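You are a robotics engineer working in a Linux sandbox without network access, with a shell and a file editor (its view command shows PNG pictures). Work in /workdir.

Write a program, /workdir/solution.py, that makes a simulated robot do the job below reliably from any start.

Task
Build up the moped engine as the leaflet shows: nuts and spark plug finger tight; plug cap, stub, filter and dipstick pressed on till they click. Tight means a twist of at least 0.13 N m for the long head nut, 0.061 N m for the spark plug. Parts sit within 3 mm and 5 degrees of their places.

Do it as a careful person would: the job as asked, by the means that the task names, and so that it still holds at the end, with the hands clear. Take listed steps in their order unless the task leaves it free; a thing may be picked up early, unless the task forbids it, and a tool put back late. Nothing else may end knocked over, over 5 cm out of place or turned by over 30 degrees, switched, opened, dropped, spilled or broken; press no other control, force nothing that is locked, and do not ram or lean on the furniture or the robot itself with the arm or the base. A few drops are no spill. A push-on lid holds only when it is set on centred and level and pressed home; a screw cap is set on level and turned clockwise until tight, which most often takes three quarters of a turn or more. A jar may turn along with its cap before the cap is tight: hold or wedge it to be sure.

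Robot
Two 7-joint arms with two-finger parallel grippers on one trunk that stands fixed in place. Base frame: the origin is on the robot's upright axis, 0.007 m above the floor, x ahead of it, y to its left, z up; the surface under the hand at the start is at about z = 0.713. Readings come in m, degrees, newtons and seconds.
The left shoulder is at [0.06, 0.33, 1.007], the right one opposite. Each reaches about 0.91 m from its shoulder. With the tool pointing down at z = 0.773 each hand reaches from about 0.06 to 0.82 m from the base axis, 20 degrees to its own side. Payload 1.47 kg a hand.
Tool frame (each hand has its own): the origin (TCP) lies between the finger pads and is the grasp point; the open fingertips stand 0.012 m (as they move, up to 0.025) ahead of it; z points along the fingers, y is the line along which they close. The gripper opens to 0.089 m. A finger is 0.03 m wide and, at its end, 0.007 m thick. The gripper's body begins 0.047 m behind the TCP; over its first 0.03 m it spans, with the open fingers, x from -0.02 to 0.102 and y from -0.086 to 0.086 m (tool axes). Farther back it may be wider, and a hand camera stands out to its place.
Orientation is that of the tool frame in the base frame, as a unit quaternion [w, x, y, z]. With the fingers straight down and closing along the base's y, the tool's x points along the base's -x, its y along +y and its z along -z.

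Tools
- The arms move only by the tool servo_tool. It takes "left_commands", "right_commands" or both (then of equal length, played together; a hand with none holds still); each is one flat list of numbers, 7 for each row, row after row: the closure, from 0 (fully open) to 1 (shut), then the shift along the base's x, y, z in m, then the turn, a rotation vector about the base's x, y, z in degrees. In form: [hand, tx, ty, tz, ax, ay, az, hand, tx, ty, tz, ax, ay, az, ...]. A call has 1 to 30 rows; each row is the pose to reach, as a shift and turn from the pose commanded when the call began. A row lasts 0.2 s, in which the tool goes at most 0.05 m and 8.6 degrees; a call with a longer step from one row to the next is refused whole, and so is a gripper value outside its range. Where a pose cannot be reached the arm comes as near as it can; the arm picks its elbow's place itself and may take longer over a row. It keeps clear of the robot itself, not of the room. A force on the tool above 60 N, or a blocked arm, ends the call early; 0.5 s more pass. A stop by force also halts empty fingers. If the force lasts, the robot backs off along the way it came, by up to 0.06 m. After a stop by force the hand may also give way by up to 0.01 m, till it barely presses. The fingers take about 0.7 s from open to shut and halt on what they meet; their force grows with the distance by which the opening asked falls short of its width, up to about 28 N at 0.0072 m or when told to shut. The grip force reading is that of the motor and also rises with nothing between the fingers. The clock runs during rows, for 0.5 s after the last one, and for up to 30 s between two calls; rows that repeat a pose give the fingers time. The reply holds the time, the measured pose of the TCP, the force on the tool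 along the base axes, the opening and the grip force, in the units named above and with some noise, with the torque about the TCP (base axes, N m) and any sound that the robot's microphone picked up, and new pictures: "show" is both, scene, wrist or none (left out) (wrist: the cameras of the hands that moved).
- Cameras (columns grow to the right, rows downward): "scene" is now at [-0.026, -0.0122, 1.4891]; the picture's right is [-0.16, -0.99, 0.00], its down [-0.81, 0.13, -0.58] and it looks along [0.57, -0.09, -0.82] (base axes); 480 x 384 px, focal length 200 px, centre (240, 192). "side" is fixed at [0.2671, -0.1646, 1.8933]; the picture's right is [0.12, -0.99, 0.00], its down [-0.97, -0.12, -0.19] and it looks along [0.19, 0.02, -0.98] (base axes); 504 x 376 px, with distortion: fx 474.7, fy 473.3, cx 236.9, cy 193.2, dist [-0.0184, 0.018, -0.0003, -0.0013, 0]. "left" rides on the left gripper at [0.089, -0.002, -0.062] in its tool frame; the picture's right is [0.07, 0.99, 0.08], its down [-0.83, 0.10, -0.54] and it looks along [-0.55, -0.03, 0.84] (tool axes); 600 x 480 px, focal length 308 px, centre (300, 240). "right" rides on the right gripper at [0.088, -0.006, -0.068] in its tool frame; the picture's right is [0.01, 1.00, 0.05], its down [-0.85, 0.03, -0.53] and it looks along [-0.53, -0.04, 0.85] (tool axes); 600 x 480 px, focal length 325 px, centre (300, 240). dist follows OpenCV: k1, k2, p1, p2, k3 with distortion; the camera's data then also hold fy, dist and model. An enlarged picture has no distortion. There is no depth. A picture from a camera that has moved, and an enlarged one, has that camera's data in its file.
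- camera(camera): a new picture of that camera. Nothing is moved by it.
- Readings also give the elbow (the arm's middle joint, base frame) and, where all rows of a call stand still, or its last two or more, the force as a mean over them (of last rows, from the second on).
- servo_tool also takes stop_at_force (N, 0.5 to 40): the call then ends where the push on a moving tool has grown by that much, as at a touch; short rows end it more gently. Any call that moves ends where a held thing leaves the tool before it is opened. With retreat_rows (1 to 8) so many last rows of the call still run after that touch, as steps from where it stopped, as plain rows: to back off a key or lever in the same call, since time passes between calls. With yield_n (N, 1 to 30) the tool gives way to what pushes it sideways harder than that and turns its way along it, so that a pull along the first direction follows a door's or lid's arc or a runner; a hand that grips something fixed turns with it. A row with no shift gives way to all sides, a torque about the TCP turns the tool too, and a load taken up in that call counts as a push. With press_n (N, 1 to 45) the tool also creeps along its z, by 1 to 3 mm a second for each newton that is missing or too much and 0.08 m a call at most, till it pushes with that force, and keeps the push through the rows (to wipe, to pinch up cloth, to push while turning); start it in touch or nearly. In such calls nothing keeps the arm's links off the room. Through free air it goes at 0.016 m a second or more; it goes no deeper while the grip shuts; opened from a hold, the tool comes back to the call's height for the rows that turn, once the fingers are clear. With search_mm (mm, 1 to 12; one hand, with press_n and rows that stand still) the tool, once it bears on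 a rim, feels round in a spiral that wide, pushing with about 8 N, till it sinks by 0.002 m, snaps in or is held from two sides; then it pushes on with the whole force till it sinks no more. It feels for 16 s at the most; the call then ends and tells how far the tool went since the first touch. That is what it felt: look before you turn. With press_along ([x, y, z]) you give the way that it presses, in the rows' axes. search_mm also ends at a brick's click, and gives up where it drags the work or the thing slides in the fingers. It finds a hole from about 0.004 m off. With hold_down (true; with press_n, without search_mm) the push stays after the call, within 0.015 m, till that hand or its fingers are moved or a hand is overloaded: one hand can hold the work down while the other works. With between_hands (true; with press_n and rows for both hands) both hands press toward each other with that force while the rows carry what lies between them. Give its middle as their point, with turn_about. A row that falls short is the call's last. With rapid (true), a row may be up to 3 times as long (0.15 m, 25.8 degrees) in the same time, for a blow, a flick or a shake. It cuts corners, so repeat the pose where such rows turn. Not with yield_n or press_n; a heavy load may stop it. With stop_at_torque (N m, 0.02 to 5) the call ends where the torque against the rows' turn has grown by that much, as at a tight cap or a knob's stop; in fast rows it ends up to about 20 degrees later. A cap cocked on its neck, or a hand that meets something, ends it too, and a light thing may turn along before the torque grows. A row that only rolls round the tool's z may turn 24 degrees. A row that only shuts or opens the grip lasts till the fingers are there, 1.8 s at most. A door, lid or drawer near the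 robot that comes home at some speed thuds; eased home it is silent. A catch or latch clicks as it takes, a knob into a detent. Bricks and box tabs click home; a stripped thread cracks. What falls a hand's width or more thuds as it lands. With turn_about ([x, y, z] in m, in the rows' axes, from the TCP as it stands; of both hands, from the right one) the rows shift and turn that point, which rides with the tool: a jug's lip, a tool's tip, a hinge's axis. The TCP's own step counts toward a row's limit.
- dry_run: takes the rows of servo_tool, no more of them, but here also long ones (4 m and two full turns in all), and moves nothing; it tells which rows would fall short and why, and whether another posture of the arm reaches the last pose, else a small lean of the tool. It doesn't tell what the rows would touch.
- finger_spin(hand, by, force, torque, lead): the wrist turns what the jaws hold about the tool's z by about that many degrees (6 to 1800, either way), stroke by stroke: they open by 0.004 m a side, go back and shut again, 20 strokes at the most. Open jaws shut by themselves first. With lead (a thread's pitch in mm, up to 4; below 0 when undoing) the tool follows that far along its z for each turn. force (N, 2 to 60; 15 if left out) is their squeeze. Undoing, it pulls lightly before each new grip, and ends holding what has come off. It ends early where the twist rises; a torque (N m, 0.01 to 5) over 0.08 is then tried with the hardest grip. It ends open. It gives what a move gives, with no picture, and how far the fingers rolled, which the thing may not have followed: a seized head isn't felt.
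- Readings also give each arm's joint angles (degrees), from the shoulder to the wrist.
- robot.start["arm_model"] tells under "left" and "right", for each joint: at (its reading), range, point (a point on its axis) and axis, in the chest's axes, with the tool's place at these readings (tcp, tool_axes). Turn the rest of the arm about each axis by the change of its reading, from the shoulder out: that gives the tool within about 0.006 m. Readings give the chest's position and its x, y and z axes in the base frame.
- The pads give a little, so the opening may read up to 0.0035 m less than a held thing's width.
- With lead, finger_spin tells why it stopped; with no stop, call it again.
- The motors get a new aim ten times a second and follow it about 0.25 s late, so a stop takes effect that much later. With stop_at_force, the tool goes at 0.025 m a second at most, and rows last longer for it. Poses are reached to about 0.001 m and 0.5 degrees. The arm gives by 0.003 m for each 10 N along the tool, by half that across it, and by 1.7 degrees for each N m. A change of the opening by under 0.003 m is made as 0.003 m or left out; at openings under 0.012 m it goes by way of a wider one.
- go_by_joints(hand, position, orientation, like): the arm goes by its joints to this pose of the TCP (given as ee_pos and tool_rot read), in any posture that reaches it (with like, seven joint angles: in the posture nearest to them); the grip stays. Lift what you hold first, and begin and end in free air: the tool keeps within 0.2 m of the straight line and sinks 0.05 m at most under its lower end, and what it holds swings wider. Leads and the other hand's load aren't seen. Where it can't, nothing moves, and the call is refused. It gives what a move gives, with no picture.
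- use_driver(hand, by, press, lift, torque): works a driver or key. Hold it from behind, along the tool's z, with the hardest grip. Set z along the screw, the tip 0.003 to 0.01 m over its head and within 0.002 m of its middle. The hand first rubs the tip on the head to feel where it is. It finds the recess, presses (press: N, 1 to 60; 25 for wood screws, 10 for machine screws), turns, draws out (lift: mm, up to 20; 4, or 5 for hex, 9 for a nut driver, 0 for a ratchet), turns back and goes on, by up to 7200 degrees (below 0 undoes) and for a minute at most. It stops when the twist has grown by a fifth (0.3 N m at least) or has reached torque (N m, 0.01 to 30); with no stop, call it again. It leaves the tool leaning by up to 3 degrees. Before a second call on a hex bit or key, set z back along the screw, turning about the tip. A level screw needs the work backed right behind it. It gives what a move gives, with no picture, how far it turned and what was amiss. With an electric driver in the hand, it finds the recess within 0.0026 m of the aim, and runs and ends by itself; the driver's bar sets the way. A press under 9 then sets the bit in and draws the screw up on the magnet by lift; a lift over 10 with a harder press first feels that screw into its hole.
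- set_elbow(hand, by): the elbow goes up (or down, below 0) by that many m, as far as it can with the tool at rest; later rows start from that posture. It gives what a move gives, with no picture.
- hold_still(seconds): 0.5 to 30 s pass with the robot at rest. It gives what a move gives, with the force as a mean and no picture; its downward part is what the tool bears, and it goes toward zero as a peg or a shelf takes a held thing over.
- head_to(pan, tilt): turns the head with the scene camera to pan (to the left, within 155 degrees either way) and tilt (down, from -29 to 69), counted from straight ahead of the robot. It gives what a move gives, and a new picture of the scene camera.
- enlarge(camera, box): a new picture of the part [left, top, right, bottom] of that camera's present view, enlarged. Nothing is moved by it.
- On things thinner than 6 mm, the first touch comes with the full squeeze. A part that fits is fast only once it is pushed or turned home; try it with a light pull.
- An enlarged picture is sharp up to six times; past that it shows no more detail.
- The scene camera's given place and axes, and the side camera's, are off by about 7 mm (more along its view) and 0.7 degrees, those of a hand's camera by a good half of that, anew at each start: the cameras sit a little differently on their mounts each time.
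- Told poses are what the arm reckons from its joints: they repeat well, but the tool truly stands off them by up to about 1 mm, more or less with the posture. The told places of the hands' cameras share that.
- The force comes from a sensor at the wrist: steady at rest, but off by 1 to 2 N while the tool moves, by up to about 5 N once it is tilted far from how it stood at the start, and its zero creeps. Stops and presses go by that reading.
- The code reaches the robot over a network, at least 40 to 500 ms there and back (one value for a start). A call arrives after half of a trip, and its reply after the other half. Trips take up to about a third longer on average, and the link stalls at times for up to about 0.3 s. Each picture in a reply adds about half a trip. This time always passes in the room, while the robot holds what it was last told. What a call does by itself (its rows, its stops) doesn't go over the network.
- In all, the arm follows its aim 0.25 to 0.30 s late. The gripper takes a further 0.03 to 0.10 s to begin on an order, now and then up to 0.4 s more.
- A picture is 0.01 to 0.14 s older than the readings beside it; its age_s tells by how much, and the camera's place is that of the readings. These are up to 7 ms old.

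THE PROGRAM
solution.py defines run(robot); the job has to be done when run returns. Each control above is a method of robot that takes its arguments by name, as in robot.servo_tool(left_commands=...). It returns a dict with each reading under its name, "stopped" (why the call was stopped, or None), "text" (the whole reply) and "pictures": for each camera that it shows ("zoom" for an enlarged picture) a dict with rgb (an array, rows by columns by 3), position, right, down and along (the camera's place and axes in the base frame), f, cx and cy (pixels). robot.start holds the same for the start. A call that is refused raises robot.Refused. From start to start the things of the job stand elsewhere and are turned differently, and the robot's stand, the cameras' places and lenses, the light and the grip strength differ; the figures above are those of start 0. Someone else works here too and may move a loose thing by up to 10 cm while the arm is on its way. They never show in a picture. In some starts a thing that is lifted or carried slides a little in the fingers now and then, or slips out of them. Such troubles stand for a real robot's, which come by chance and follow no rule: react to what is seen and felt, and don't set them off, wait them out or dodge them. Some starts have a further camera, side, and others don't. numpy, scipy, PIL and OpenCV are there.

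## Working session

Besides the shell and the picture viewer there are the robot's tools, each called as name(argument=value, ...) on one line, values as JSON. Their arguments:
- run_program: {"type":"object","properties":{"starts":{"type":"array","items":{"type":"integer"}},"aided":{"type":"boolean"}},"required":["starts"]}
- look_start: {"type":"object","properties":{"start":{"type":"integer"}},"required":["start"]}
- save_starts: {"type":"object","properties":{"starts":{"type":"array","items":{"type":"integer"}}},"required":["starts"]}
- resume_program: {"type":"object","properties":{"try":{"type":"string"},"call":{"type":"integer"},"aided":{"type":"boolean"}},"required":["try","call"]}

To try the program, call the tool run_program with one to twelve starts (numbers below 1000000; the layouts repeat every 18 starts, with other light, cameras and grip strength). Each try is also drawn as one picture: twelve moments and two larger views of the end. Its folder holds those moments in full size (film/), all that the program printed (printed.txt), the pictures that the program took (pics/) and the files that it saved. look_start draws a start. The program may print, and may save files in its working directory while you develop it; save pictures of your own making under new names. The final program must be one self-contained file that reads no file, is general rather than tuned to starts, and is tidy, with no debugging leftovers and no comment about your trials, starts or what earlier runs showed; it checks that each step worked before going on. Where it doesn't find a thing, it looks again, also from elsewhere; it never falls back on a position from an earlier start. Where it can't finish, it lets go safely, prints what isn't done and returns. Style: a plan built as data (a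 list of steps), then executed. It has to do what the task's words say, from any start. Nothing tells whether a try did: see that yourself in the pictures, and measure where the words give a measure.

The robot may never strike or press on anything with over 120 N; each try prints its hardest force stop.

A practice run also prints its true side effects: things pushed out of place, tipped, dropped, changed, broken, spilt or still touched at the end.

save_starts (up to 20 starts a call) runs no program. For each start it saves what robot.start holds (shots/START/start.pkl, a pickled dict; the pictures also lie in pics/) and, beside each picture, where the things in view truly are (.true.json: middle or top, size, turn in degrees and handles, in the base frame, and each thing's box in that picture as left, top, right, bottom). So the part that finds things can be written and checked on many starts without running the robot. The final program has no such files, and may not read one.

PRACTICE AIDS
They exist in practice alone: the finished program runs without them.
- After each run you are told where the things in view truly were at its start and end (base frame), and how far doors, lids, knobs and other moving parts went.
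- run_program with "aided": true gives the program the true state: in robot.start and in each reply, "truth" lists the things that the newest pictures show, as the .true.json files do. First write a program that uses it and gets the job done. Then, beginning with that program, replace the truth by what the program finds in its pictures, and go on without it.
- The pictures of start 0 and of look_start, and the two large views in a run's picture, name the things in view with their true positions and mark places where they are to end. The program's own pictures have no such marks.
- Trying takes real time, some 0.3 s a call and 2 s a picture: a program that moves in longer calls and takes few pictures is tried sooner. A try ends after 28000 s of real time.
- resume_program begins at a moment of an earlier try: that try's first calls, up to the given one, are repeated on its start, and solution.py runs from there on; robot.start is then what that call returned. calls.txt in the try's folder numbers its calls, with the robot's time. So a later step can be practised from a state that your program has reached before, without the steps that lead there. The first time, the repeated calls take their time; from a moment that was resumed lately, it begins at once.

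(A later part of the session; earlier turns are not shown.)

View /workdir/runs/067_start158/film.png

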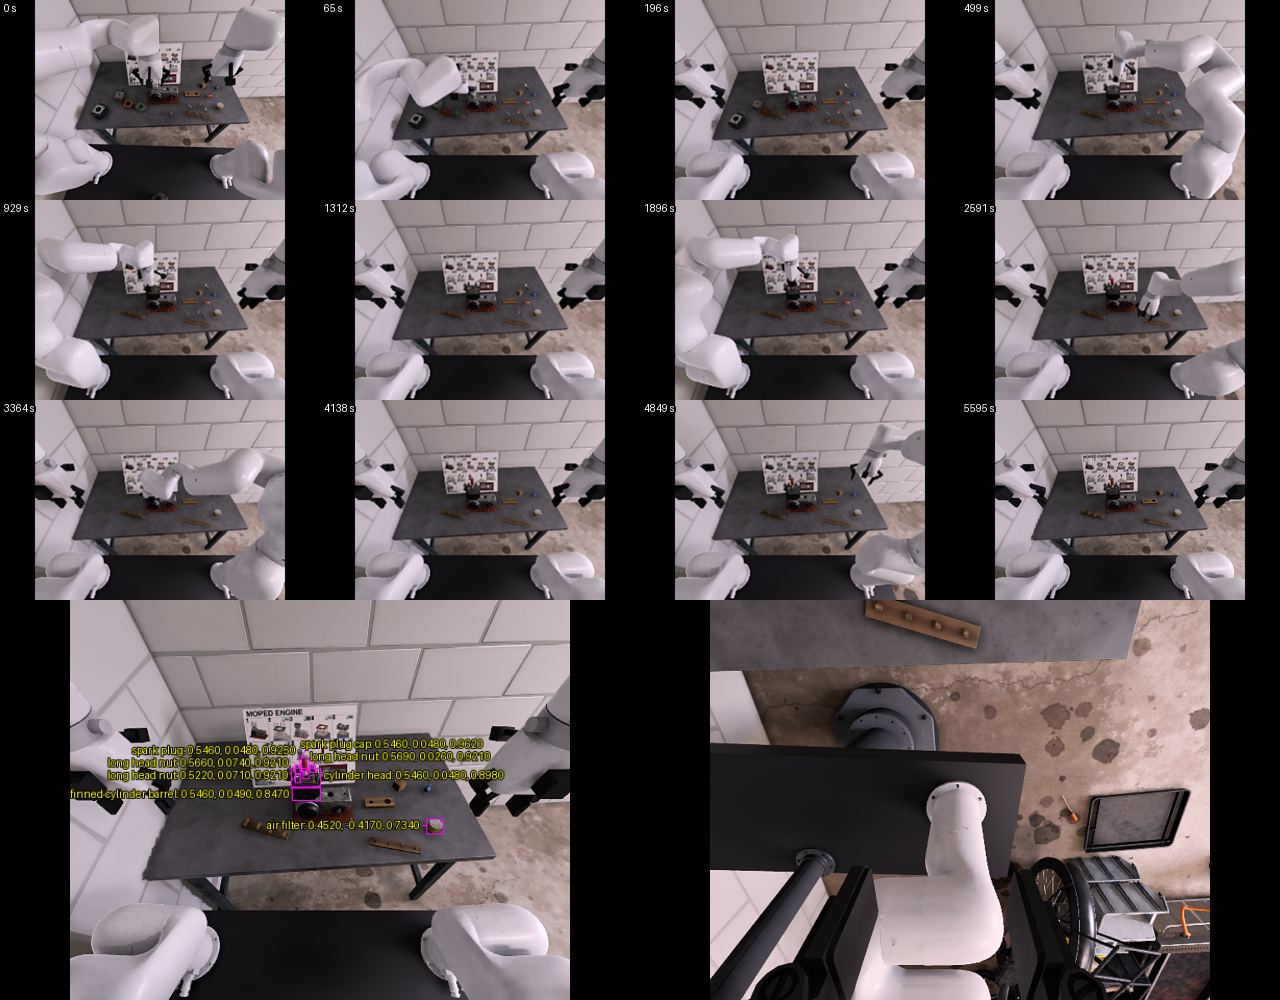

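```bash
cd /workdir && cat src/90_job.py
```

```text
# ---------------------------------------------------------------- doing the job

# The depth of a hold that pinches a gasket up from the table, with the corners of leaning fingers.
PINCH = 0.25


def hand_pose(yaw, lean):
    """Fingers down, then leaning with the camera on the upper side if the lean is positive."""
    return turn(Z, yaw) @ turn(Y, lean) @ DOWN


def grasp_pose(lean, width, depth):
    """The tool pose with the origin amid the pads, whose lowest corner is then that far below it."""
    slope, side = np.tan(np.radians(abs(lean))) + 1e-9, np.copysign(1, lean)
    chord = -depth * slope, min(depth / slope, 2 * HALF_FINGER * np.hypot(1, slope) - depth * slope)
    corner = side * np.mean(chord), 0, -depth
    return shift(corner) @ hand_pose(0, lean) @ shift(side * HALF_FINGER, 0, -fingertip(width))


def touch_pose(yaw, lean, roll, away):
    """A hand that leans sideways too, with its shut fingers' lowest edge on the origin and mostly off that way."""
    turned = hand_pose(yaw, lean) @ turn(X, roll)
    corners = apply(turned, finger_shape(0).corners)
    edge = corners[corners[:, 2] < corners[:, 2].min() + 0.5 * MM]
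    return shift(-0.35 * edge.mean(0) - 0.65 * edge[np.argmin(edge @ away)]) @ turned


def awkwardness(grasp, part, place):
    """Grows as the hand leans, both where it takes the part and where it puts it."""
    return (angle((place @ inv(part.pose) @ grasp)[:3, 2], -Z) ** 2 + angle(grasp[:3, 2], -Z) ** 2 / 2) / 80 ** 2


def pick_way(grasp):
    return [grasp @ shift(-by * Z) for by in (0.06, 0.025, 0.003)] + [raised(grasp, 0.004)]


def drag_way(start, pull):
    over, halfway, end = start @ shift(-0.05 * Z), shift(pull / 2) @ start, shift(pull) @ start
    return [over, start, halfway, end, shift(pull) @ over]


class Job:
    def __init__(self, robot):
        self.robot, self.bench = robot, Bench()
        self.arms = right, left = [Arm(robot, self.bench, name) for name in ("right", "left")]
        right.other, left.other = left, right
        self.last, self.setbacks, self.rest, self.searched = right, 0, None, []

    def easiest(self, costs):
        """The index of the least cost. After a setback it is a fairly low one, so that the next try differs."""
        costs = costs + min(0.15 * self.setbacks, 0.5) * CHANCE.random(np.shape(costs))
        if not np.isfinite(costs).any():
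            raise Trouble("there is no room for a hand")
        return np.unravel_index(costs.argmin(), costs.shape)

    def turn_to(self, arm):
        arm.other.park()
        self.last = arm
        return arm

    def go(self, ways, gap, but=(), extra=0):
        """Takes a hand, so far open, to the start of the easiest of the ways. Returns its arm and the way's number."""
        which, k = self.easiest([arm.costs(ways, gap, but) + extra for arm in self.arms])
        arm = self.turn_to(self.arms[which])
        if arm.gap > gap + 5 * MM:
            arm.back_out()
            arm.set_gap(gap)
        arm.travel(*ways[k])
        arm.set_gap(gap)
        return arm, k

    # ---- finding the parts

    def overview(self):
        picture = self.robot.head_to(pan=(0, 10, -10)[self.setbacks % 3], tilt=52)["pictures"]["scene"]
        return View(picture, told_pose(picture))

    def sweep(self, arm):
        """Views of the table from all round that arm's side; after a setback, from somewhat different places."""
        views, scatter = [], CHANCE.normal(0, (0.03, 0.03, 0, 15, 3), np.shape(SURVEY))
        self.turn_to(arm).set_gap(FULL_GAP)
        for x, y, z, yaw, lean in SURVEY + scatter * (self.setbacks > 0):
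            options = [[shift(x, arm.side * (y - by), z) @ hand_pose(arm.side * yaw, lean)] for by in (0, 0.07, 0.14)]
            costs = arm.costs(options, FULL_GAP) + (0, 0.1, 0.2)
            if np.isfinite(costs.min()):
                arm.travel(*options[costs.argmin()])
                views.append(arm.look())
        arm.park()
        return views

    def sweep_all(self):
        return [view for arm in self.arms for view in self.sweep(arm)]

    def feel_engine(self):
        """How much higher than it was seen the crankcase's top is felt to be."""
        spot = apply(self.bench.engine.pose, np.multiply((*BARE_CASE, CASE_TOP), self.bench.size)) + fingertip(0) * Z
        ways = [[shift(spot + by * Z) @ hand_pose(yaw, 0) for by in (0.05, 0.009)] for yaw in range(0, 360, 30)]
        arm, k = self.go(ways, 0)
        arm.move(ways[k][1])
        touched = arm.feel(raised(ways[k][1], -0.018), 3, 0.004)
        error = arm.tool[2, 3] - spot[2]
        print("  felt engine", round(error / MM, 1))  #D
        arm.move(ways[k][0])
        if not touched:
            raise Trouble("the engine is not where it seemed to be")
        return error

    def survey(self):
        """Finds the table, the engine and the kit, and trues up the hand cameras on the way."""
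        bench, spots = self.bench, []
        bench.find_table(self.overview())
        bench.keep_above(220)
        for arm in self.arms:
            arm.park()
        overview = self.overview()
        bench.find_table(overview)
        sweeps = {arm: self.sweep(arm) for arm in self.arms}
        for arm, own in sweeps.items():
            correction, seen = calibrate(own)
            arm.adjust(own, correction)
            spots += list(seen)
        views = sum(sweeps.values(), [])
        bench.find_engine(views, np.array(spots))
        bench.find_leaflet(overview, views)
        bench.keep_above(75)
        bench.lift(self.feel_engine())
        for arm, own in sweeps.items():
            print("  camera off", round(bench.height_error(own) / MM, 1))  #D
            arm.adjust(own, shift(bench.height_error(own) * Z))
            arm.ground = np.median([bench.ground(view) for view in own], 0)
        bench.find_table(overview, views)
        bench.find_kit(views)

    def view_of(self, part):
        """Takes a hand to where its camera sees the part from close by."""
        poses = [shift(part.middle) @ hand_pose(yaw, lean) @ shift(-0.02, 0, -distance)
                 for distance in (0.13, 0.22) for lean in (20, 0, 40) for yaw in range(0, 360, 30)]
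        return self.view_from(poses, np.repeat([0, 0.1, 0.1, 0.2, 0.3, 0.3], 12), part)

    def view_from(self, poses, costs, part):
        """A view of the part from the easiest of the tool poses from which nothing hides it."""
        hidden = np.array([self.bench.hidden_share(part, apply(T, self.last.eye)) for T in poses])
        arm = self.go([[T] for T in poses], 0.06, extra=costs + 3 * hidden)[0]
        return arm.look(part.middle + grid(*[part.shape.radius + 0.01] * 2))

    def inspect(self, part, in_doubt):
        """Looks at a part from close by, from two sides if in doubt, and corrects its pose. Tells how well it fits."""
        bench, kind, views, level = self.bench, part.kind, [self.view_of(part)], part.bottom - self.bench.height
        rests = [resting(part.shape, part.pose, level)]
        fit = bench.recognise(kind, part.middle, views, rests, 8 * MM, bench.fixtures, (3, 3, 0, 0, 0, 8))
        note("locate", part, fit, views)  #D
        if in_doubt or fit.score < 0.55:
            beside = [self.last.tool @ shift(by * Y) for by in (-0.08, 0.08, -0.04, 0.04)]
            views.append(self.view_from(beside, (0, 0, 0.5, 0.5), part))
            levels = np.unique(np.maximum(level + np.arange(-10, 11, 5) * MM, 0))
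            rests += [resting(part.shape, turned, z) for turned in attitudes(kind) for z in levels]
            reach = max(15 * MM, part.shape.radius / 2)
            fit = bench.recognise(kind, part.middle, views, rests, reach, bench.fixtures, (3, 3, 2, 4, 4, 8))
            if 0.2 < fit.score < 0.65:
                fit = ranked([fit, bench.leaning(kind, fit.pose, views)])[0]
            note("again", part, fit, views)  #D
            print("  lies", round(angle(fit.pose[:3, 2], Z), 1), round((Thing(part.shape, fit.pose).bottom - bench.height) / MM, 1))  #D
        part.pose = fit.pose
        if part.tilt < max(2.5, np.degrees(1.2 * MM / part.shape.radius)):
            part.pose = shift(part.middle) @ turn(Z, heading(part.pose[:, 0])) @ shift(-part.shape.middle)
        support = bench.tops(part.middle[None] + 2 * MM * Z)[0, 2]
        if -8 * MM < part.bottom - bench.height < 2 * MM:
            part.pose = raised(part.pose, bench.height - part.bottom)
        elif abs(part.bottom - support) < 2 * MM:
            part.pose = raised(part.pose, support - part.bottom)
        return fit.score

    def look_round(self, arm):
        """Whole views from above where the hand is."""
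        views, place = [], np.r_[arm.tool[:2, 3], self.bench.height]
        for lean in (35, 10, -5):
            options = [[shift(place) @ hand_pose(yaw, lean) @ shift(-0.3 * Z)] for yaw in range(0, 360, 30)]
            with suppress(Trouble):
                views.append(self.go(options, FULL_GAP)[0].look())
        return views

    def leads(self, kind):
        """What may be a loose part of that kind, and whether it is in doubt: a known one, then what views suggest."""
        def promise(fit):
            return fit.score * 0.6 ** sum(norm(fit.pose[:3, 3] - place) < 0.015 for place in self.searched)

        bench = self.bench
        yield from [(part, self.setbacks > 0) for part in bench.all_of(kind) if part not in bench.mounted][:1]
        for look in (lambda: self.look_round(self.last), self.sweep_all):
            views, trusted = look(), bench.fixtures if self.setbacks % 3 == 2 else bench.things()
            fits = bench.find(kind, views, 2, trusted) if views else []
            if self.setbacks > 1:
                fits += bench.find_on_tops(kind, views, trusted)
            print("  leads", [(round(f.score, 2), f.pose[:3, 3].round(3)) for f in fits[:3]])  #D
            for fit in sorted((fit for fit in fits if fit.score > 0.2), key=promise, reverse=True)[:3]:
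                bench.parts.append(Thing(bench.shape(kind), fit.pose, kind))
                yield bench.parts[-1], True
                self.searched.append(fit.pose[:3, 3])

    def locate(self, kind):
        """A loose part of that kind, just seen from close by."""
        for part, in_doubt in self.leads(kind):
            try:
                score = self.inspect(part, in_doubt)
                if 0.35 < score < 0.58:
                    score = self.inspect(part, True)
            finally:
                self.bench.parts.remove(part)
            is_loose = all(norm(part.middle - other.middle) > 10 * MM for other in self.bench.mounted)
            if is_loose and score > 0.56 - 0.012 * self.setbacks:
                self.bench.confirm(part)
                return part
        raise Trouble(f"no {kind.name} is to be seen")

    # ---- taking and putting

    def seat(self, step):
        return self.bench.engine.pose @ shift(np.multiply(step.seat, self.bench.size))

    def height(self, part, step):
        """How far the part is above its seat, in mm of the nominal size."""
        return (part.pose - self.seat(step))[2, 3] / self.bench.size

    def seat_way(self, step, tool):
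        """The way to a tool pose that holds the part in its seat; it begins where the camera sees past the part."""
        size = self.bench.size
        clear, loose = (step.mouth - step.seat[2]) * size, step.loose * size
        away = unit(np.maximum(tool[:3, :3] @ (-0.85, 0, -0.53), (-1, -1, 0)))
        way = [raised(tool, by) for by in (clear + 0.025, clear, (clear + loose) / 2, loose)]
        return [shift(0.075 * away) @ way[0], *way] if step.hold.width > 50 else way

    def grasps(self, part, hold):
        """Families of tool poses that grip the part where it rests; those of one family hold it alike."""
        size, frame, stands = self.bench.size, np.eye(4), part.tilt < 25
        floor = self.bench.height if stands and not self.setbacks else part.bottom
        if stands:
            frame, families = pose(part.pose[:3, :3]), [range(0, 360, part.kind.period or 15)]
        else:
            families = heading(part.pose[:, 2 if part.tilt < 150 else 0]) + np.array([[0], [180]])
        least, most = hold.lean if hold.depth == PINCH else 0, hold.lean if stands else 90
        leans = [lean for lean in (0, 10, 20, 30, 42, 54, -10, -20, -30) if least <= abs(lean) <= most]
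        for z, lean in itertools.product(hold.heights, leans):
            point = apply(part.pose, z * size * Z)
            point[2] = max(point[2], part.top - JAW_DEPTH)
            depth = hold.depth * size if part.is_flat else min(hold.depth * size, point[2] - floor - 0.5 * MM)
            grasps = [shift(x * size * X) @ grasp_pose(lean, hold.width * size, depth) for x in hold.offsets]
            if not stands and lean > 25 and point[2] > floor + 13 * MM:
                grasps.append(hand_pose(0, lean) @ shift((4 * MM - fingertip(hold.width * size)) * Z))
            for yaws, grasp in itertools.product(families, grasps):
                yield [shift(point) @ frame @ turn(Z, yaw + hold.skew) @ grasp for yaw in yaws]

    def choose(self, part, hold, places, way, lean_cost):
        """The easiest way to take the part to one of the places: its cost, the arm, the grasp and the place."""
        width, families = hold.width * self.bench.size, np.array(list(self.grasps(part, hold)))
        grasps, options = families.reshape(-1, 4, 4), [(np.finfo(float).max, None, None, None)]
        for arm in self.arms:
            picks = arm.costs([pick_way(grasp) for grasp in grasps], width + OPENING, [part])
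            picks[self.bench.crowding(carried(grasps, arm.hand(width)), [part]).max(1) > 1.35] = np.inf
            picks[[(part.distance(hand[:, :3]) < hand[:, 3] - 2 * MM).any()
                   for hand in carried(grasps, arm.hand(width + OPENING))]] = np.inf
            for family, pick in zip(families, picks.reshape(len(families), -1)):
                if np.isfinite(pick.min()):
                    grasp = family[self.easiest(pick)[0]]
                    put = arm.costs([way(tool) for tool in places @ inv(part.pose) @ grasp], width + OPENING, [part])
                    cost = lean_cost * awkwardness(grasp, part, places[0]) + pick.min() + put.min()
                    options.append((cost, arm, grasp, places[put.argmin()]))
        return options[self.easiest([option[0] for option in options])[0]]

    def shut_on(self, arm, part, grasp, hold):
        """Takes the fingers the last bit down, feeling for the ground if they end close to it, and shuts them."""
        width = hold.width * self.bench.size
        reach = (fingertip(width + OPENING) - fingertip(width)) * grasp[2, 2]
        is_low = -0.5 * MM < Thing(finger_shape(width), grasp).bottom - part.bottom < MM or hold.depth == PINCH
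        if arm.feel(raised(grasp, -reach - 3 * MM if is_low else 0), 3, 0.008):
            if hold.depth == PINCH:
                return arm.pinch(width - SQUEEZE)
            arm.move(raised(arm.tool, reach + 0.5 * MM))
        arm.set_gap(0 if hold.skew else width - SQUEEZE)
< truncated lines 279-395 >
...e, round(angle(grasp[:3, 2], -Z)))  #D
                self.pick(arm, part, grasp, hold)
                return self.put_down(arm, places)
        if part.bottom > self.bench.height + 8 * MM:
            raise Trouble(f"there is no room to grip the {part.kind.name}")
        self.drag(part)

    def drag(self, part):
        """Drags a part out of a tight spot with an edge of the shut fingers on its top; a low one by its free rim."""
        rim = apply(part.pose, self.bench.size * disc(*part.kind.face, 12))
        free = rim[np.argmax(self.bench.room(rim, part) - 10 * rim[:, 2])]
        is_low = part.is_flat or part.top - part.bottom < 10 * MM
        spot = shift(*(free if is_low else part.middle)[:2], part.top + 4 * MM)
        turns = np.array(list(itertools.product(range(0, 360, 20), (0, -25, 25, 45), (0, -25, 25, -45, 45))))
        lanes, leaning = self.bench.lanes(part), abs(turns[:, 1:]).sum(1) / 50
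        starts = np.array([spot @ touch_pose(*by, lanes[0][0]) for by in turns])
        costs = leaning + np.min([arm.costs(starts[:, None], 0, [part]) for arm in self.arms], 0)
        options = list(itertools.product(np.argsort(costs)[:30], lanes))
        ways = [drag_way(starts[k], pull) for k, (pull, _) in options]
        arm, k = self.go(ways, 0, [part], [leaning[k] + cramped for k, (_, cramped) in options])
        over, start, _, end, away = ways[k]
        print("  drag", turns[options[k][0]], ((end - start)[:2, 3] / MM).round(), (apply(inv(self.bench.engine.pose), part.middle) / MM).round())  #D
        if arm.feel(start) and (arm.tool - start)[2, 3] > 2 * MM:
            arm.move(over)
            raise Trouble(f"the fingers did not get to the {part.kind.name}")
        arm.feel(raised(start, self.bench.height - spot[2, 3] - 2 * MM), speed=0.012)
        arm.check(arm.straight(end @ inv(start) @ arm.aim, 0.015, press_n=5, press_along=[0, 0, -1]))
        part.pose = end @ inv(start) @ part.pose
        arm.move(end)
        arm.move(away)

    def insert(self, arm, step, turned):
        """Brings the held part over its seat, feels it onto what guides it, slides it down and lets go."""
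        bench, part = self.bench, arm.held
        clear, bench.clicked = step.mouth - step.seat[2], False

        def tool(height=0):
            return raised(self.seat(step) @ turned @ inv(arm.grip), height * bench.size)

        def report(tag):  #D
            print("  " + tag, ((part.pose - self.seat(step))[:3, 3] / bench.size).round(1))  #D
        def lower():
            heights = np.arange(step.loose, -4, -0.5)
            hand = np.r_[arm.hand(arm.gap), arm.hand(arm.gap + OPENING)]
            free = bench.crowding(carried(np.array([tool(h) for h in heights]), hand), [part]).max(1) < 0.85
            lowest = heights[max(np.cumprod(free).sum() - 1, 0)]
            arm.move(tool(clear + 20))
            touched = arm.feel(tool(clear + 3)) or arm.feel(tool(lowest), speed=0.012)
            touched = touched or self.height(part, step) > lowest + 1
            report(f"low {lowest} felt")  #D
            if self.measure_grip(arm) and self.height(part, step) > clear - 15:
                return False
            if touched and clear - 4 < self.height(part, step) < clear + 3.5:
                arm.bear_down(8, 2, search_mm=3)
                report("searched")  #D
            elif touched and step.loose < self.height(part, step) < clear:
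                arm.bear_down(step.hold.push, 10, yield_n=2)
                report("pushed")  #D
            astray = norm((part.pose - self.seat(step))[:2, 3])
            return self.height(part, step) < clear - 3 and astray < 4 * MM

        arm.travel(*self.seat_way(step, tool()))
        for attempt in range(4):
            self.measure_grip(arm)
            bench.sight_engine(arm.look(apply(self.seat(step), grid(0.05, 0.05) + clear * bench.size * Z)), arm.name)
            with suppress(Slipped):
                if not lower():
                    arm.move(raised(arm.tool, (clear + 20 - self.height(part, step)) * bench.size))
                    arm.move(self.seat_way(step, tool())[0])
                    continue
            arm.release()
            part.pose = arm.tool @ arm.grip
            arm.move(raised(arm.tool, (clear + 30 - self.height(part, step)) * bench.size))
            return
        raise Trouble(f"the {part.kind.name} does not go on")

    def bring(self, step):
        """Finds the part and leaves it on what guides it to its seat."""
        turns = np.array([turn(Z, by) for by in range(0, 360, 180 if step.kind.period == 180 else 15)])
        seats = self.seat(step) @ turns
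        for tolerable in (0.6 if step.hold.width < 50 and self.setbacks % 3 == 2 else 1.3, 2, 3, 3, 3):
            part = self.locate(step.kind)
            for hold in self.holds(part, step.hold):
                cost, arm, grasp, seat = self.choose(part, hold, seats, lambda tool: self.seat_way(step, tool), 1.5)
                print("  plan", hold.skew, arm and (round(cost, 2), arm.name, round(angle(grasp[:3, 2], -Z)), round(angle(grasp[:3, 2], -part.pose[:3, 2])), (apply(inv(part.pose) @ grasp, 0.015 * Z) / MM).round()))  #D
                if cost < tolerable and not (is_casting(part.kind) and part.tilt > 25):
                    self.pick(arm, part, grasp, hold)
                    self.insert(arm, step, inv(self.seat(step)) @ seat)
                    return part
            if part.is_flat:
                self.drag(part)
            else:
                self.set_aside(part, step, seats)
        raise Trouble(f"the {step.kind.name} cannot be taken to its seat")

    # ---- fastening

    def find_on_seat(self, arm, part, step):
        """Sees where on the way down to its seat the part is."""
        bench = self.bench
        view = arm.look(apply(self.seat(step), part.shape.middle + grid(0.05, 0.05) + step.loose / 3 * bench.size * Z))
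        bench.sight_engine(view, arm.name)
        seat, screens = self.seat(step), bench.fixtures
        poses = [seat @ roll for roll in rolls(part.kind)]
        heights = np.arange(-4, step.mouth - step.seat[2], 0.5)[:, None, None] * bench.size * Z
        offsets = heights + grid(1.2 * MM, 0.4 * MM, [unit(np.cross(seat[:3, 3] - view.eye, Z))])
        fit = search(part.shape, poses, offsets.reshape(-1, 3), [view], 0.6 * MM, screens, 200)[0]
        fit = refine(part.shape, fit.pose, [view], (0.1, 0.1, 2, 0.5, 0.5, 3), 1.5 * MM, screens)
        if part.kind is WASHER:
            fit = bench.by_colour(part.kind, fit, [view], screens)
        note("after", Thing(part.shape, seat, part.kind), fit, [view], screens=screens)  #D
        if fit.score < 0.27:
            raise Trouble(f"the {part.kind.name} is not on its seat")
        part.pose = fit.pose

    def come_over(self, part, step, height, gap, leans=(0, 15, -15, 30), depth=0.1):
        """Takes a hand over the part. Returns its arm, and the pose with the fingertips that deep past that height."""
        size, options = self.bench.size, list(itertools.product(range(0, 360, 30), leans, (0.035, 0.012)))
        clear = max(step.mouth - step.seat[2], part.shape.corners[:, 2].max() / size) * size - height * size

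        def tool(yaw, lean, by=0):
            tips = raised(self.seat(step), (self.height(part, step) + height) * size + by)
            return tips @ turn(Z, yaw) @ grasp_pose(lean, gap, depth * size)

        ways = [[tool(yaw, lean, by) for by in (clear + room, 0.004)] for yaw, lean, room in options]
        arm, k = self.go(ways, gap, [part], [abs(lean) / 20 - 20 * room for _, lean, room in options])
        self.find_on_seat(arm, part, step)
        return arm, tool(*options[k][:2])

    def slide(self, part, step):
        """Pushes a gasket down the studs with the edges of both fingers, which are level if there is room."""
        size, gaps = self.bench.size, np.tile(step.fasten.gaps, 4) * self.bench.size

        def way(k):
            lean, past_middle = (90, 14 * MM) if k < 4 else (78, 2 * MM)
            down = (self.seat(step) @ shift(1.5 * size * Z) @ hand_pose(90 * k, lean)
                    @ shift(HALF_FINGER, 0, past_middle - fingertip(gaps[k])))
            return [raised(down, 0.055) @ shift(-0.06 * Z), *(raised(down, by) for by in (0.055, 0.025, 0.002))]

        arm, k = self.go([way(k) for k in range(8)], 0.066, [part], np.repeat([0, 1], 4))
        self.bench.sight_engine(arm.look(), arm.name)
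        home = not arm.feel(way(k)[1])
        if home:
            self.bench.sight_engine(arm.look(), arm.name)
            arm.set_gap(gaps[k])
            home = arm.shove(raised(way(k)[-1], -0.002))
            arm.feel(raised(arm.tool, 0.008), 20)
            arm.set_gap(0.066)
            arm.move(way(k)[1])
        arm.move(way(k)[0])
        if not home:
            raise Trouble(f"the {part.kind.name} sticks")

    def push(self, part, step):
        arm, tool = self.come_over(part, step, step.fasten.height, step.fasten.gap * self.bench.size)
        above = arm.tool
        home = arm.shove(raised(tool, -self.height(part, step) * self.bench.size))
        arm.move(above)
        if not home:
            raise Trouble(f"the {part.kind.name} sticks")

    def screw(self, part, step):
        gap = step.hold.width * self.bench.size + OPENING
        arm, tool = self.come_over(part, step, step.fasten.height, gap, leans=[0])
        above = arm.tool
        arm.move(raised(tool, 0.025))
        stopped = "in the way" if arm.feel(tool) else ""
        for _ in range(4):
            stopped = stopped or arm.call("finger_spin", hand=arm.name, by=1800, lead=step.fasten.pitch,
                                          torque=step.fasten.torque)
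        print("  spun", ((arm.tool - tool)[:3, 3] / MM).round(1))  #D
        arm.set_gap(gap)
        arm.move(raised(arm.tool, (above - arm.tool)[2, 3]))
        if "torque asked for" not in stopped:
            raise Trouble(f"the {part.kind.name} is not tight")

    def press(self, part, step):
        """Presses a part home. If it makes no click, it is tried with a pull and then pressed once more."""
        if not self.clicks_home(part, step, FULL_PUSH):
            fast = self.holds_fast(part, step)
            if not self.clicks_home(part, step, FULL_PUSH + 8) and not fast:
                raise Trouble(f"the {part.kind.name} has not clicked")

    def clicks_home(self, part, step, most):
        """Pushes on a part's top, with up to that force, and tells whether it has been heard to click."""
        arm, tool = self.come_over(part, step, step.fasten.height, 0)
        above = arm.tool
        arm.move(raised(tool, 8 * MM))
        arm.feel(raised(tool, -10 * MM), speed=0.008)
        print("  touched", ((arm.tool - tool)[:3, 3] / MM).round(1), round(angle(tool[:3, 2], -Z)))  #D
        arm.push_till_click(most)
        arm.move(raised(arm.tool, (above - arm.tool)[2, 3]))
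        return self.bench.clicked

    def holds_fast(self, part, step):
        """Tries a part with a pull, and sets it straight if it comes along."""
        width = step.hold.width * self.bench.size
        arm, tool = self.come_over(part, step, step.hold.heights[0], width + OPENING, depth=step.hold.depth)
        above = arm.tool
        arm.feel(tool)
        arm.set_gap(width - SQUEEZE)
        arm.straight(raised(tool, 6 * MM), 0.005)
        fast = (arm.tool - tool)[2, 3] < 2 * MM
        print("  pulled", fast, ((arm.tool - tool)[:3, 3] / MM).round(1))  #D
        arm.straight(tool, 0.01)
        arm.set_gap(width + OPENING)
        arm.move(above)
        return fast

    def finish(self, part, step):
        """Fastens the part and makes sure that it is home. What will not slide is left for the next part to push."""
        fasten = {Slide: self.slide, Push: self.push, Screw: self.screw, Press: self.press}.get(type(step.fasten))
        for tries_left in (3, 2, 1, 0):
            left_to_next = fasten == self.slide and not tries_left
            try:
                if fasten and not left_to_next:
                    fasten(part, step)
                elif tries_left < 3:
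                    self.view_of(part)
                self.find_on_seat(self.last, part, step)
                tolerance = 4.2 - 0.5 * tries_left if fasten == self.screw else 6
                if abs(self.height(part, step)) > tolerance and not left_to_next:
                    raise Trouble(f"the {part.kind.name} is not home")
                part.pose = shift(self.seat(step)[:3, 3]) @ turn(Z, heading(part.pose[:, 0]))
                return self.bench.mounted.append(part)
            except Trouble as trouble:
                if not tries_left:
                    raise
                self.setback(trouble)

    # ---- the steps

    def setback(self, trouble):
        """Counts a trouble, and takes an empty hand off what it may touch."""
        print(f"Setback: {trouble}.")
        self.setbacks += 1
        arm = self.last
        if not arm.held and self.bench.crowding(carried(arm.tool[None], arm.hand(arm.gap))).max() > 0:
            with suppress(Trouble):
                arm.set_gap(arm.gap + 4 * MM)
                arm.straight(raised(arm.tool, 0.06), 0.025)

    def let_go(self):
        """Sets down what a hand may hold: on the bare table if it gets there, else on what is below it."""
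        for arm in self.arms:
            if arm.held:
                with suppress(Trouble):
                    self.put_down(arm, self.bench.free_places(arm.held, self.rest))
            if arm.held:
                with suppress(Trouble):
                    above = arm.tool
                    arm.feel(raised(above, self.bench.height - arm.held.bottom))
                    arm.release()
                    arm.move(above)

    def fit(self, step):
        """Does a step. As setbacks add up, what was felt is forgotten and what was seen is looked for anew."""
        if self.setbacks % 4 == 0:
            self.bench.unexplored = []
        elif self.setbacks % 4 == 2:
            self.bench.find_kit(self.sweep_all())
        self.finish(self.bring(step), step)

    def persist(self, action, *arguments):
        """Tries an action till it works or has met too many setbacks."""
        self.setbacks, self.searched = 0, []
        while True:
            try:
                return action(*arguments)
            except Trouble as trouble:
                self.setback(trouble)
                self.let_go()
                if self.setbacks >= 14:
                    raise


def run(robot):
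    job, steps = Job(robot), list(PLAN)
    try:
        job.persist(job.survey)
        while steps:
            job.persist(job.fit, steps[0])
            steps.pop(0)
        print("The engine is built up.")
    except Trouble as trouble:
        print(f"Stopped: {trouble}. Not done: {', '.join(step.kind.name for step in steps)}.")
    for arm in (job.last, job.last.other):
        with suppress(Trouble):
            arm.park()
```

```bash
cd /workdir; ls -l --time-style=full-iso runs/067_*/film.png tmp/clean_067.py | cut -c25-
```

```text
 1312743 1970-01-01 00:00:00.000000000 +0000 runs/067_start155/film.png
 1334419 1970-01-01 00:00:00.000000000 +0000 runs/067_start156/film.png
 1312026 1970-01-01 00:00:00.000000000 +0000 runs/067_start157/film.png
 1332944 1970-01-01 00:00:00.000000000 +0000 runs/067_start158/film.png
 1345283 1970-01-01 00:00:00.000000000 +0000 runs/067_start159/film.png
 1325903 1970-01-01 00:00:00.000000000 +0000 runs/067_start160/film.png
 1316110 1970-01-01 00:00:00.000000000 +0000 runs/067_start161/film.png
 1327816 1970-01-01 00:00:00.000000000 +0000 runs/067_start162/film.png
  113814 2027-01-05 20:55:06.001384634 +0000 tmp/clean_067.py
```

```bash
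cd /workdir && cat src/50_bench.py
```

```text
# ---------------------------------------------------------------- finding things on the bench

SHOULDER, EASY_REACH, REACH = (0.06, 0.33), 0.66, 0.84


def stretch(points):
    """How far the points are from the nearer shoulder, as seen from above."""
    return np.hypot(points[..., 0] - SHOULDER[0], abs(points[..., 1]) - SHOULDER[1])


def ranked(fits):
    return sorted(fits, key=lambda fit: -fit.score)


def stride(shape):
    """How far apart the places may be at which a shape is tried."""
    return np.clip(shape.radius / 25, 1.2 * MM, 2.4 * MM)


def distinct(shape, fits, known):
    """The fits that lie neither in a known thing nor in a better fit, the likeliest first."""
    kept = []
    for fit in ranked(fits):
        thing = Thing(shape, fit.pose)
        if not any(map(thing.lies_in, known)) and all(thing.distance([apply(other.pose, shape.middle)]) > 4 * MM
                                                      for other in kept):
            kept.append(fit)
    return kept


def clearest(views, points, screens, count):
    """The views that show most of the points, and largest."""
    shares = [v.sees(points, screens).mean() ** 2 / v.pixel_size(points.mean(0)) for v in views]
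    return [views[k] for k in np.argsort(shares)[::-1][:count] if shares[k] > 0]


def tinted(tones, hue, width=24):
    """Where tones are of that hue (degrees), or without colour if there is none."""
    chroma = tones[..., 1] + 1j * tones[..., 2]
    if hue is None:
        return abs(chroma) < 0.2
    return (abs(chroma) > 0.14) & (abs(np.angle(chroma / np.exp(1j * np.radians(hue)), deg=True)) < width)


def footprint(corners):
    """A filter that answers best to a patch which has just the corners' outline."""
    half = int(abs(corners[:, :2]).max()) + 10
    patch = np.zeros((2 * half + 1,) * 2, np.float32)
    cv2.fillConvexPoly(patch, cv2.convexHull((corners[:, :2] + half).round().astype(np.int32)), 1)
    return (cv2.GaussianBlur(patch, (0, 0), 1.2) - 0.5 * cv2.GaussianBlur(patch, (0, 0), 5)) / patch.sum()


class Bench:
    """The table and what is known to stand on it."""

    def __init__(self):
        self.table = self.walls = self.engine = self.surveyed = self.leaflet = self.size = None
        self.parts, self.mounted, self.unexplored, self.shapes, self.sightings = [], [], [], {}, {}
        self.stand, self.racks, self.clicked = Thing(Shape(**STAND, size=MM), np.eye(4)), [], False

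    def find_table(self, overview, views=()):
        """Finds the table, which has a wall at its back and one at its left: roughly, or finely with hand views."""
        top = Shape(**TABLE, size=MM)
        poses = [shift(0.62, 0, self.height if views else 0.72) @ turn(Z, yaw) for yaw in np.arange(-18, 19, 1.5)]
        fit = search(top, poses, grid(0.28, 0.01), [overview], 8 * MM, count=200)[0]
        fit = refine(top, fit.pose, [overview], (20, 20, 0 if views else 8, 0, 0, 3), 25 * MM, self.things(), count=900)
        if views:
            poses = [fit.pose @ turn(Z, by) for by in np.arange(-3, 3.1, 0.3)]
            fit = search(top, poses, grid(0.04, 0.003), views, 2.5 * MM, self.things(), 300)[0]
            fit = refine(top, fit.pose, views, (5, 5, 0, 0, 0, 1), 5 * MM, self.things(), count=900)
        self.table_score = fit.score  #D
        if fit.score < 0.2:
            raise Trouble("the table is not in view")
        self.table, self.walls = Thing(top, fit.pose), Thing(Shape(**WALLS, size=MM), fit.pose)

    def keep_above(self, height):
        """Has the hands stay that far (mm) above the table, on which unknown things stand."""
        self.unexplored = [Thing(Shape(bulk=[block(700, 1200, 0, height)], size=MM), self.table.pose)]

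    def keep_off(self, spots, top):
        """Has the hands stay off these spots, at one of which they have met something unseen."""
        post = Shape(bulk=[block(8, 8, -30, 0)], size=MM)
        self.unexplored += [Thing(post, shift(*spot[:2], top)) for spot in spots]

    @property
    def height(self):
        return self.table.pose[2, 3]

    def things(self, *but):
        return [t for t in (self.engine, self.leaflet, *self.parts) if t and t not in but]

    @property
    def fixtures(self):
        """The things that nobody moves and that cannot have been mistaken."""
        return [self.engine, self.leaflet, *self.mounted]

    def all_of(self, kind):
        return [part for part in self.parts if part.kind is kind]

    def hidden_share(self, part, eye):
        points = apply(part.pose, part.shape.corners[::5])
        return np.any([thing.hides(points, eye, -MM) for thing in self.things(part)], 0).mean()

    def crowding(self, group, but=()):
        """For each of the balls, the share of its room that something takes: 0 if none, from 1 on in touch."""
        flat = group.reshape(-1, 5)
        reach, gaps = flat[:, 3] + flat[:, 4], flat[:, 4].copy()
        for thing in filter(None, [self.table, self.walls, self.stand, *self.unexplored, *self.things(*but)]):
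            near = np.flatnonzero(norm(flat[:, :3] - thing.middle, axis=1) < thing.shape.radius + reach)
            gaps[near] = np.minimum(gaps[near], thing.distance(flat[near, :3]) - flat[near, 3])
        return (1 - gaps / flat[:, 4]).reshape(group.shape[:-1])

    def cells(self, step):
        """A grid over the table's top."""
        x, y, _ = self.table.shape.corners.max(0)
        return apply(self.table.pose, np.mgrid[-x:x:step, -y:y:step, :1][..., 0].transpose(1, 2, 0))

    def tops(self, spots):
        """The spots, let down onto the engine, a rack or the table."""
        levels = self.height + np.arange(210, -0.5, -0.5) * self.size
        columns = np.multiply(spots, (1, 1, 0))[:, None] + levels[:, None] * Z
        solid = np.zeros(columns.shape[:2], bool)
        for thing in (self.engine, *self.mounted, *self.racks):
            near = norm((spots - thing.middle)[:, :2], axis=1) < thing.shape.radius
            solid[near] |= thing.distance(columns[near].reshape(-1, 3)).reshape(-1, len(levels)) < 0.25 * MM
        return columns[np.arange(len(spots)), (solid & (levels < spots[:, 2:]) | (levels == levels[-1])).argmax(1)]

    def room(self, spots, part):
        """How much room a part has at the spots; less where a hand gets to it with difficulty."""
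        gaps = [thing.distance(spots) for thing in self.things(part) + self.racks]
        return np.min([*gaps, self.walls.distance(spots) - 0.1], 0) - np.maximum(stretch(spots) - EASY_REACH, 0)

    def free_places(self, part, rest):
        """Poses in which the part rests as in the given one, turned all ways, on bare spots of the table."""
        spots = self.cells(0.06)[2:-3, 3:-1].reshape(-1, 3)
        spots = spots[stretch(spots) < EASY_REACH + 0.04]
        room = np.minimum(self.room(spots, part) - part.shape.radius, 0.06)
        merit = room - 0.1 * norm(spots[:, :2] - (0.45, 0), axis=1)
        return np.array([shift(spot) @ turn(Z, yaw) @ resting(part.shape, rest)
                         for spot in spots[np.argsort(-merit)[:14]] for yaw in range(0, 360, 30)])

    def lanes(self, part):
        """Shifts that would get a part out from what it lies against, and how cramped each is; the best first."""
        pulls = disc(0.05, 0, 18)
        room = np.mean([self.room(part.middle + share * pulls, part) for share in (0.2, 0.5, 1)], 0)
        overhang = self.table.distance(np.r_[part.middle[:2], self.height] + 2 * pulls)
        return sorted(zip(pulls, 100 * (room.max() - room + overhang)), key=lambda lane: lane[1])

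    def ground(self, view):
        """The tones that the bare table has in a view."""
        if view.ground is None:
            cells = self.cells(0.015).reshape(-1, 3)
            bare = view.project(cells[view.sees(cells, [self.engine, self.leaflet])])
            view.ground = np.median(tones_of(sample(view.smooth, bare) if len(bare) > 9 else view.smooth[0]), 0)
        return view.ground

    def tones(self, view, colours):
        return tones_of(colours) - self.ground(view)

    def find_engine(self, views, spots):
        """Finds the engine, and by it the table's height and the size of the kit."""
        levels = self.height + np.arange(-30, 30) * MM
        over = spots[:, 2] - levels[:, None]
        level = levels[np.argmax(np.sum(abs(over) < 2.5 * MM, 1) - np.sum(abs(over + 15 * MM) < 11 * MM, 1))]
        found = []
        for size, tile in itertools.product((0.965, 1.03), grid(0.16, 0.16)):
            centre = np.r_[apply(self.table.pose, tile)[:2], level]
            poses = [shift(centre) @ turn(Z, heading(self.table.pose[:, 0]) + yaw) for yaw in range(-110, -69, 5)]
            near = clearest(views, centre + grid(0.1, 0.05) + 0.08 * Z, (), 4)
            if near:
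                found.append((search(Shape(**ENGINE, size=size * MM), poses, grid(0.08, 0.005), near, 2.5 * MM,
                                     count=150)[0], size))
        fits = []
        for fit, size in sorted(found, key=lambda f: -f[0].score)[:3]:
            near = clearest(views, apply(fit.pose, Shape(**ENGINE, size=MM).corners[::9]), (), 8)
            for reach in (6 * MM, 4 * MM, 2.5 * MM):
                fit = refine(Shape(**ENGINE, size=size * MM), fit.pose, near, (5, 5, 4, 0, 0, 3), reach, growth=0.03,
                             count=600)
                size *= fit.growth
            fits.append(fit._replace(growth=size))
        fit = ranked(fits)[0]
        if fit.score < 0.35:
            raise Trouble("the engine is not in view")
        self.size, self.surveyed = fit.growth * MM, fit.pose
        self.engine = Thing(Shape(**ENGINE, size=self.size), fit.pose)
        self.table.pose = shift(Z * (fit.pose[2, 3] - self.height)) @ self.table.pose

    def lift(self, by):
        for thing in (self.table, self.engine, self.leaflet):
            thing.pose = raised(thing.pose, by)
        self.surveyed = self.engine.pose

    def height_error(self, views):
        """How much higher than it is the engine appears in these views."""
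        engine = self.engine
        near = clearest(views, apply(engine.pose, engine.shape.corners[::9]), (), 8)
        return (refine(engine.shape, engine.pose, near, (3, 3, 3, 0, 0, 1), 4 * MM, count=600).pose - engine.pose)[2, 3]

    def find_leaflet(self, overview, views):
        plain = [overview.without_print(0.03)] + [view.without_print(0.08) for view in views]
        poses = [shift(0.78, 0, self.height) @ turn(Z, yaw) for yaw in range(-20, 21, 2)]
        fits = []
        for size in np.arange(0.9, 1.12, 0.04) * MM:
            shape = Shape(**LEAFLET, size=size)
            fit = search(shape, poses, grid(0.3, 0.01), plain[:1], 7 * MM, count=200)[0]
            near = plain[:1] + clearest(plain[1:], apply(fit.pose, grid(0.22, 0.02, [Y])), [self.engine], 6)
            fit = search(shape, [fit.pose @ turn(Z, yaw) for yaw in range(-4, 5, 2)], grid(0.05, 0.004), near, 4 * MM,
                         [self.engine], 200)[0]
            fit = refine(shape, fit.pose, near, (15, 15, 0, 0, 1, 3), 12 * MM, [self.engine], growth=0.02)
            fits.append(fit._replace(growth=size * fit.growth))
        fit = ranked(fits)[0]
        self.leaflet = Thing(Shape(**LEAFLET, size=fit.growth), fit.pose)

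    def shape(self, kind):
        if kind.name not in self.shapes:
            self.shapes[kind.name] = Shape(**kind.drawing, size=self.size)
        return self.shapes[kind.name]

    def mosaic(self, views, cells, screens):
        """The mean of the tones that the views show at the cells, leaving out the screens."""
        total, weights = 0, 0.1
        for view in views:
            free = cv2.distanceTransform(np.pad(1 - view.cover(view.screens + screens), 1), cv2.DIST_L2, 3)
            weight = view.flatten((free[1:-1, 1:-1] - 2).clip(0, 15) / 15, cells)
            weight *= (cells - view.eye) @ view.camera[:3, 2] > 0
            total += view.flatten(self.tones(view, view.smooth), cells) * weight[..., None]
            weights += weight
        return total / weights[..., None]

    def hints(self, kind, rest, views, screens):
        """Places that suggest such a thing, the best first: by its ring if it stands, else as a patch."""
        shape, step = self.shape(kind), 1.5 * MM
        ringed = kind.ring and rest[2, 2] > 0.999
        cells = self.cells(step) + Z * apply(rest, self.size * kind.ring[1] * Z if ringed else shape.middle)
        tones = self.mosaic(views, cells, screens)
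        if ringed:
            v, u = np.mgrid[-20:21, -20:21]
            ring = np.exp(-(np.hypot(u, v) - self.size * kind.ring[0] / step) ** 2 + 2j * np.arctan2(v, u))
            field = edge_field(tones, 0.06) / abs(ring).sum()
            lure = cv2.filter2D(field[..., 0], -1, ring.real) + cv2.filter2D(field[..., 1], -1, ring.imag)
        else:
            lure = tinted(tones, kind.hue).astype(np.float32)
            if kind.hue is None:
                brush = cv2.getStructuringElement(cv2.MORPH_ELLIPSE, (45, 45) if kind is FILTER else (15, 15))
                light, dark = (cv2.morphologyEx(sign * tones[..., 0], cv2.MORPH_TOPHAT, brush) for sign in (1, -1))
                lure = np.maximum(light, 0.5 * dark) * (0.3 + 0.7 * lure)
            stamps = [footprint(apply(turn(Z, yaw) @ rest, shape.corners) / step) for yaw in range(0, 180, 12)]
            lure = np.max([cv2.filter2D(np.pad(lure[4:-4, 4:-4], 4), -1, stamp) for stamp in stamps], 0)
        for thing in screens:
            margin = 12 * MM if thing is self.leaflet else 3 * MM
            near = norm(cells - thing.middle, axis=2) < thing.shape.radius + margin
            lure[near] *= thing.distance(cells[near]) > margin
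        peaks = (lure == ndimage.maximum_filter(lure, int(min(1.6 * shape.radius, 0.05) / step))) & (lure > 0.01)
        peaks &= stretch(cells) < REACH
        peaks[-16:] = peaks[:, -16:] = False
        return cells[peaks][np.argsort(-lure[peaks])]

    def by_level(self, shape, fit):
        """The fit, marked down if the thing would be sunk in the table."""
        corners = apply(fit.pose, shape.corners)
        over_table = self.table.distance(corners * (1, 1, 0) + self.height * Z) < MM
        sunk = self.height - corners[over_table, 2].min(initial=np.inf)
        return fit._replace(score=fit.score * np.interp(sunk / MM, (3, 12), (1, 0.5)))

    def by_colour(self, kind, fit, views, screens):
        """The fit, marked down if little of the thing's face has the colour that it should have."""
        if kind is FILTER and fit.pose[2, 2] < 0.5:
            return fit
        face = apply(fit.pose, self.size * disc(*kind.face, 12))
        tones = np.vstack([self.tones(v, sample(v.smooth, v.project(face[v.sees(face, screens)]))) for v in views])
        may_be_shaded = is_casting(kind) and fit.pose[2, 2] < 0.5
        lit = may_be_shaded | (tones[:, 0] + 0.6 * norm(tones[:, 1:], axis=1) > -0.4)
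        return fit._replace(score=fit.score * min(1, 2 * np.sum(lit & tinted(tones, kind.hue)) / max(len(tones), 1)))

    def polish(self, kind, fits, views, screens, slack):
        """The best of these rough fits once they are refined."""
        shape = self.shape(kind)
        for count, kept in [(120, len(fits))] + [(400, 3), (400, 1)] * is_casting(kind):
            fits = [refine(shape, fit.pose, views, slack, 2 * stride(shape), screens, count=count)
                    for fit in ranked(fits)[:kept]]
            fits = [self.by_colour(kind, self.by_level(shape, fit), views, screens) for fit in fits]
        if kind is WASHER:
            fits = [by_evenness(shape, fit, views, screens) if abs(fit.pose[2, 2]) < 0.5 else fit for fit in fits]
        return ranked(fits)[0]

    def recognise(self, kind, place, views, rests, reach, screens, slack):
        """The best fit of such a thing within reach of a place, resting in one of these ways and turned any way."""
        shape, fits = self.shape(kind), []
        for rest in rests:
            yaws = np.arange(0, 360 if abs(rest[2, 2]) < 0.999 else kind.period + 1e-3, min(0.3 / shape.radius, 12))
            poses = [shift(*place[:2], self.height) @ turn(Z, yaw) @ rest for yaw in yaws]
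            fits += search(shape, poses, grid(reach, stride(shape)), views[:4], 0.7 * stride(shape), screens, 70)[:4]
        return self.polish(kind, ranked(fits)[:3 + len(rests)], views, screens, slack)

    def leaning(self, kind, near, views):
        """The best fit of such a thing near a pose, if it leans against something or hangs over the table's edge."""
        shape, fits = self.shape(kind), []
        spot = shift(*apply(near, shape.middle)[:2], self.height)
        poses = [spot @ resting(shape, turn(axis, by) @ near)
                 for axis in near[:3, :3].T if abs(axis[2]) < 0.8 for by in range(-48, 49, 6)]
        for levels in (range(-3, 13, 3), range(-24, -3, 3)):
            offsets = np.concatenate([grid(shape.radius / 2, stride(shape)) + z * MM * Z for z in levels])
            fits += search(shape, poses, offsets, views, 0.7 * stride(shape), self.fixtures, 100)[:6]
        return self.polish(kind, fits, views, self.fixtures, (3, 3, 2, 4, 4, 8))

    def find(self, kind, views, count, known):
        """Fits of things of that kind, apart from the known things, the likeliest first."""
        shape, fits = self.shape(kind), []
        for turned, support in [(turned, level) for tilt, level in kind.rests for turned in attitudes(kind, tilt)]:
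            if sum(fit.score > (0.4 if kind.ring else 0.7) for fit in fits) >= count:
                break
            rest = resting(shape, turned, support * MM)
            reach = 4 * MM if kind.ring and rest[2, 2] > 0.999 else min(shape.radius / 2, 25 * MM)
            taken = [thing for thing in known if not (support and thing.is_rack)]
            for place in self.hints(kind, rest, views, taken)[:2 * count + 6]:
                near = clearest(views, place + grid(shape.radius, shape.radius), known, 6)
                if near:
                    fit = self.recognise(kind, place, near, [rest], reach, known, (3, 3, 1, 0, 0, 8))
                    fit.pose[2, 3] = self.height + rest[2, 3]
                    fits += distinct(shape, [fit], known)
        return distinct(shape, fits, known)

    def find_on_tops(self, kind, views, known):
        """Fits of things of that kind that have come to rest on a rack, on the engine or on its base plate."""
        shape, cells, fits = self.shape(kind), self.cells(0.024).reshape(-1, 3), []
        spots = np.unique(self.tops(np.r_[cells + Z, cells + 8 * MM * Z]), axis=0)
        for spot in spots[spots[:, 2] > self.height + 2 * MM]:
            near = clearest(views, spot + grid(0.01, 0.01) + 8 * MM * Z, known, 4)
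            if near:
                rests = [resting(shape, turned, spot[2] - self.height) for turned in attitudes(kind)]
                fits.append(self.recognise(kind, spot, near, rests, 18 * MM, known, (3, 3, 1, 0, 0, 8)))
        return distinct(shape, fits, known)

    def implied(self, kind, views):
        """Poses that follow from others: the washers' from their board; at first, the gasket rest's from its load."""
        if kind is WASHER:
            pegs = [board.pose @ shift(np.multiply((*peg, PEG_TOP), self.size))
                    for board in self.all_of(PEG_BOARD) for peg in PEGS]
            return sorted(pegs, key=lambda T: -likeness(self.shape(kind), T, views, self.fixtures))
        load = [part.middle[:2] for part in self.parts if kind is GASKET_REST and part.is_flat and not self.racks]
        return [shift(*(a + b) / 2, self.height) @ turn(Z, heading(a - b) + 90)
                for a, b in itertools.combinations(load, 2)]

    def find_kit(self, views):
        """Finds anew all the things that are loose on the table."""
        self.parts = list(self.mounted)
        for kind, count in KIT:
            count -= len(self.all_of(kind))
            poses = (self.implied(kind, views)
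                     or [fit.pose for fit in self.find(kind, views, count, self.things()) if fit.score > 0.24])
            self.parts += [Thing(self.shape(kind), T, kind) for T in poses[:count]]
        self.racks = [part for part in self.parts if part.is_rack]

    def confirm(self, part):
        """Takes in a part that was seen from close by, and forgets the loose things that were thought to be there."""
        others = [other for other in self.parts if other is not part]
        self.parts = [part] + [other for other in others if other in self.mounted or not part.lies_in(other)]

    def sight_engine(self, view, hand):
        """Corrects the place of the engine, with all that is on it, to where that hand last saw it from above."""
        drawing = {key: list(group) for key, group in ENGINE.items()}
        for part in self.mounted:
            inside = inv(self.engine.pose) @ part.pose
            for key, group in drawing.items():
                group += [apply(inside, solid * self.size) / self.size for solid in part.kind.drawing.get(key, ())]
        shape, screens = Shape(**drawing, size=self.size), self.things(self.engine, *self.mounted)
        sight = view.rays(view.size[None] / 2)[0]
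        axes = Rotation.align_vectors(sight, Z)[0].as_matrix()
        fit = search(shape, [self.surveyed], grid(4 * MM, 0.5 * MM, axes.T[:2]), [view], 0.5 * MM, screens, 2000)[0]
        fit = refine(shape, fit.pose, [view], (1, 1, 0.3, 0, 0, 0), MM, screens, axes, count=4000)
        note("engine", Thing(shape, self.surveyed), fit, [view], screens=screens)  #D
        if fit.score > 0.3 and angle(sight, -Z) < 68:
            self.sightings[hand] = fit.pose
        change = self.sightings.get(hand, self.surveyed) @ inv(self.engine.pose)
        for thing in (self.engine, *self.mounted):
            thing.pose = change @ thing.pose
```

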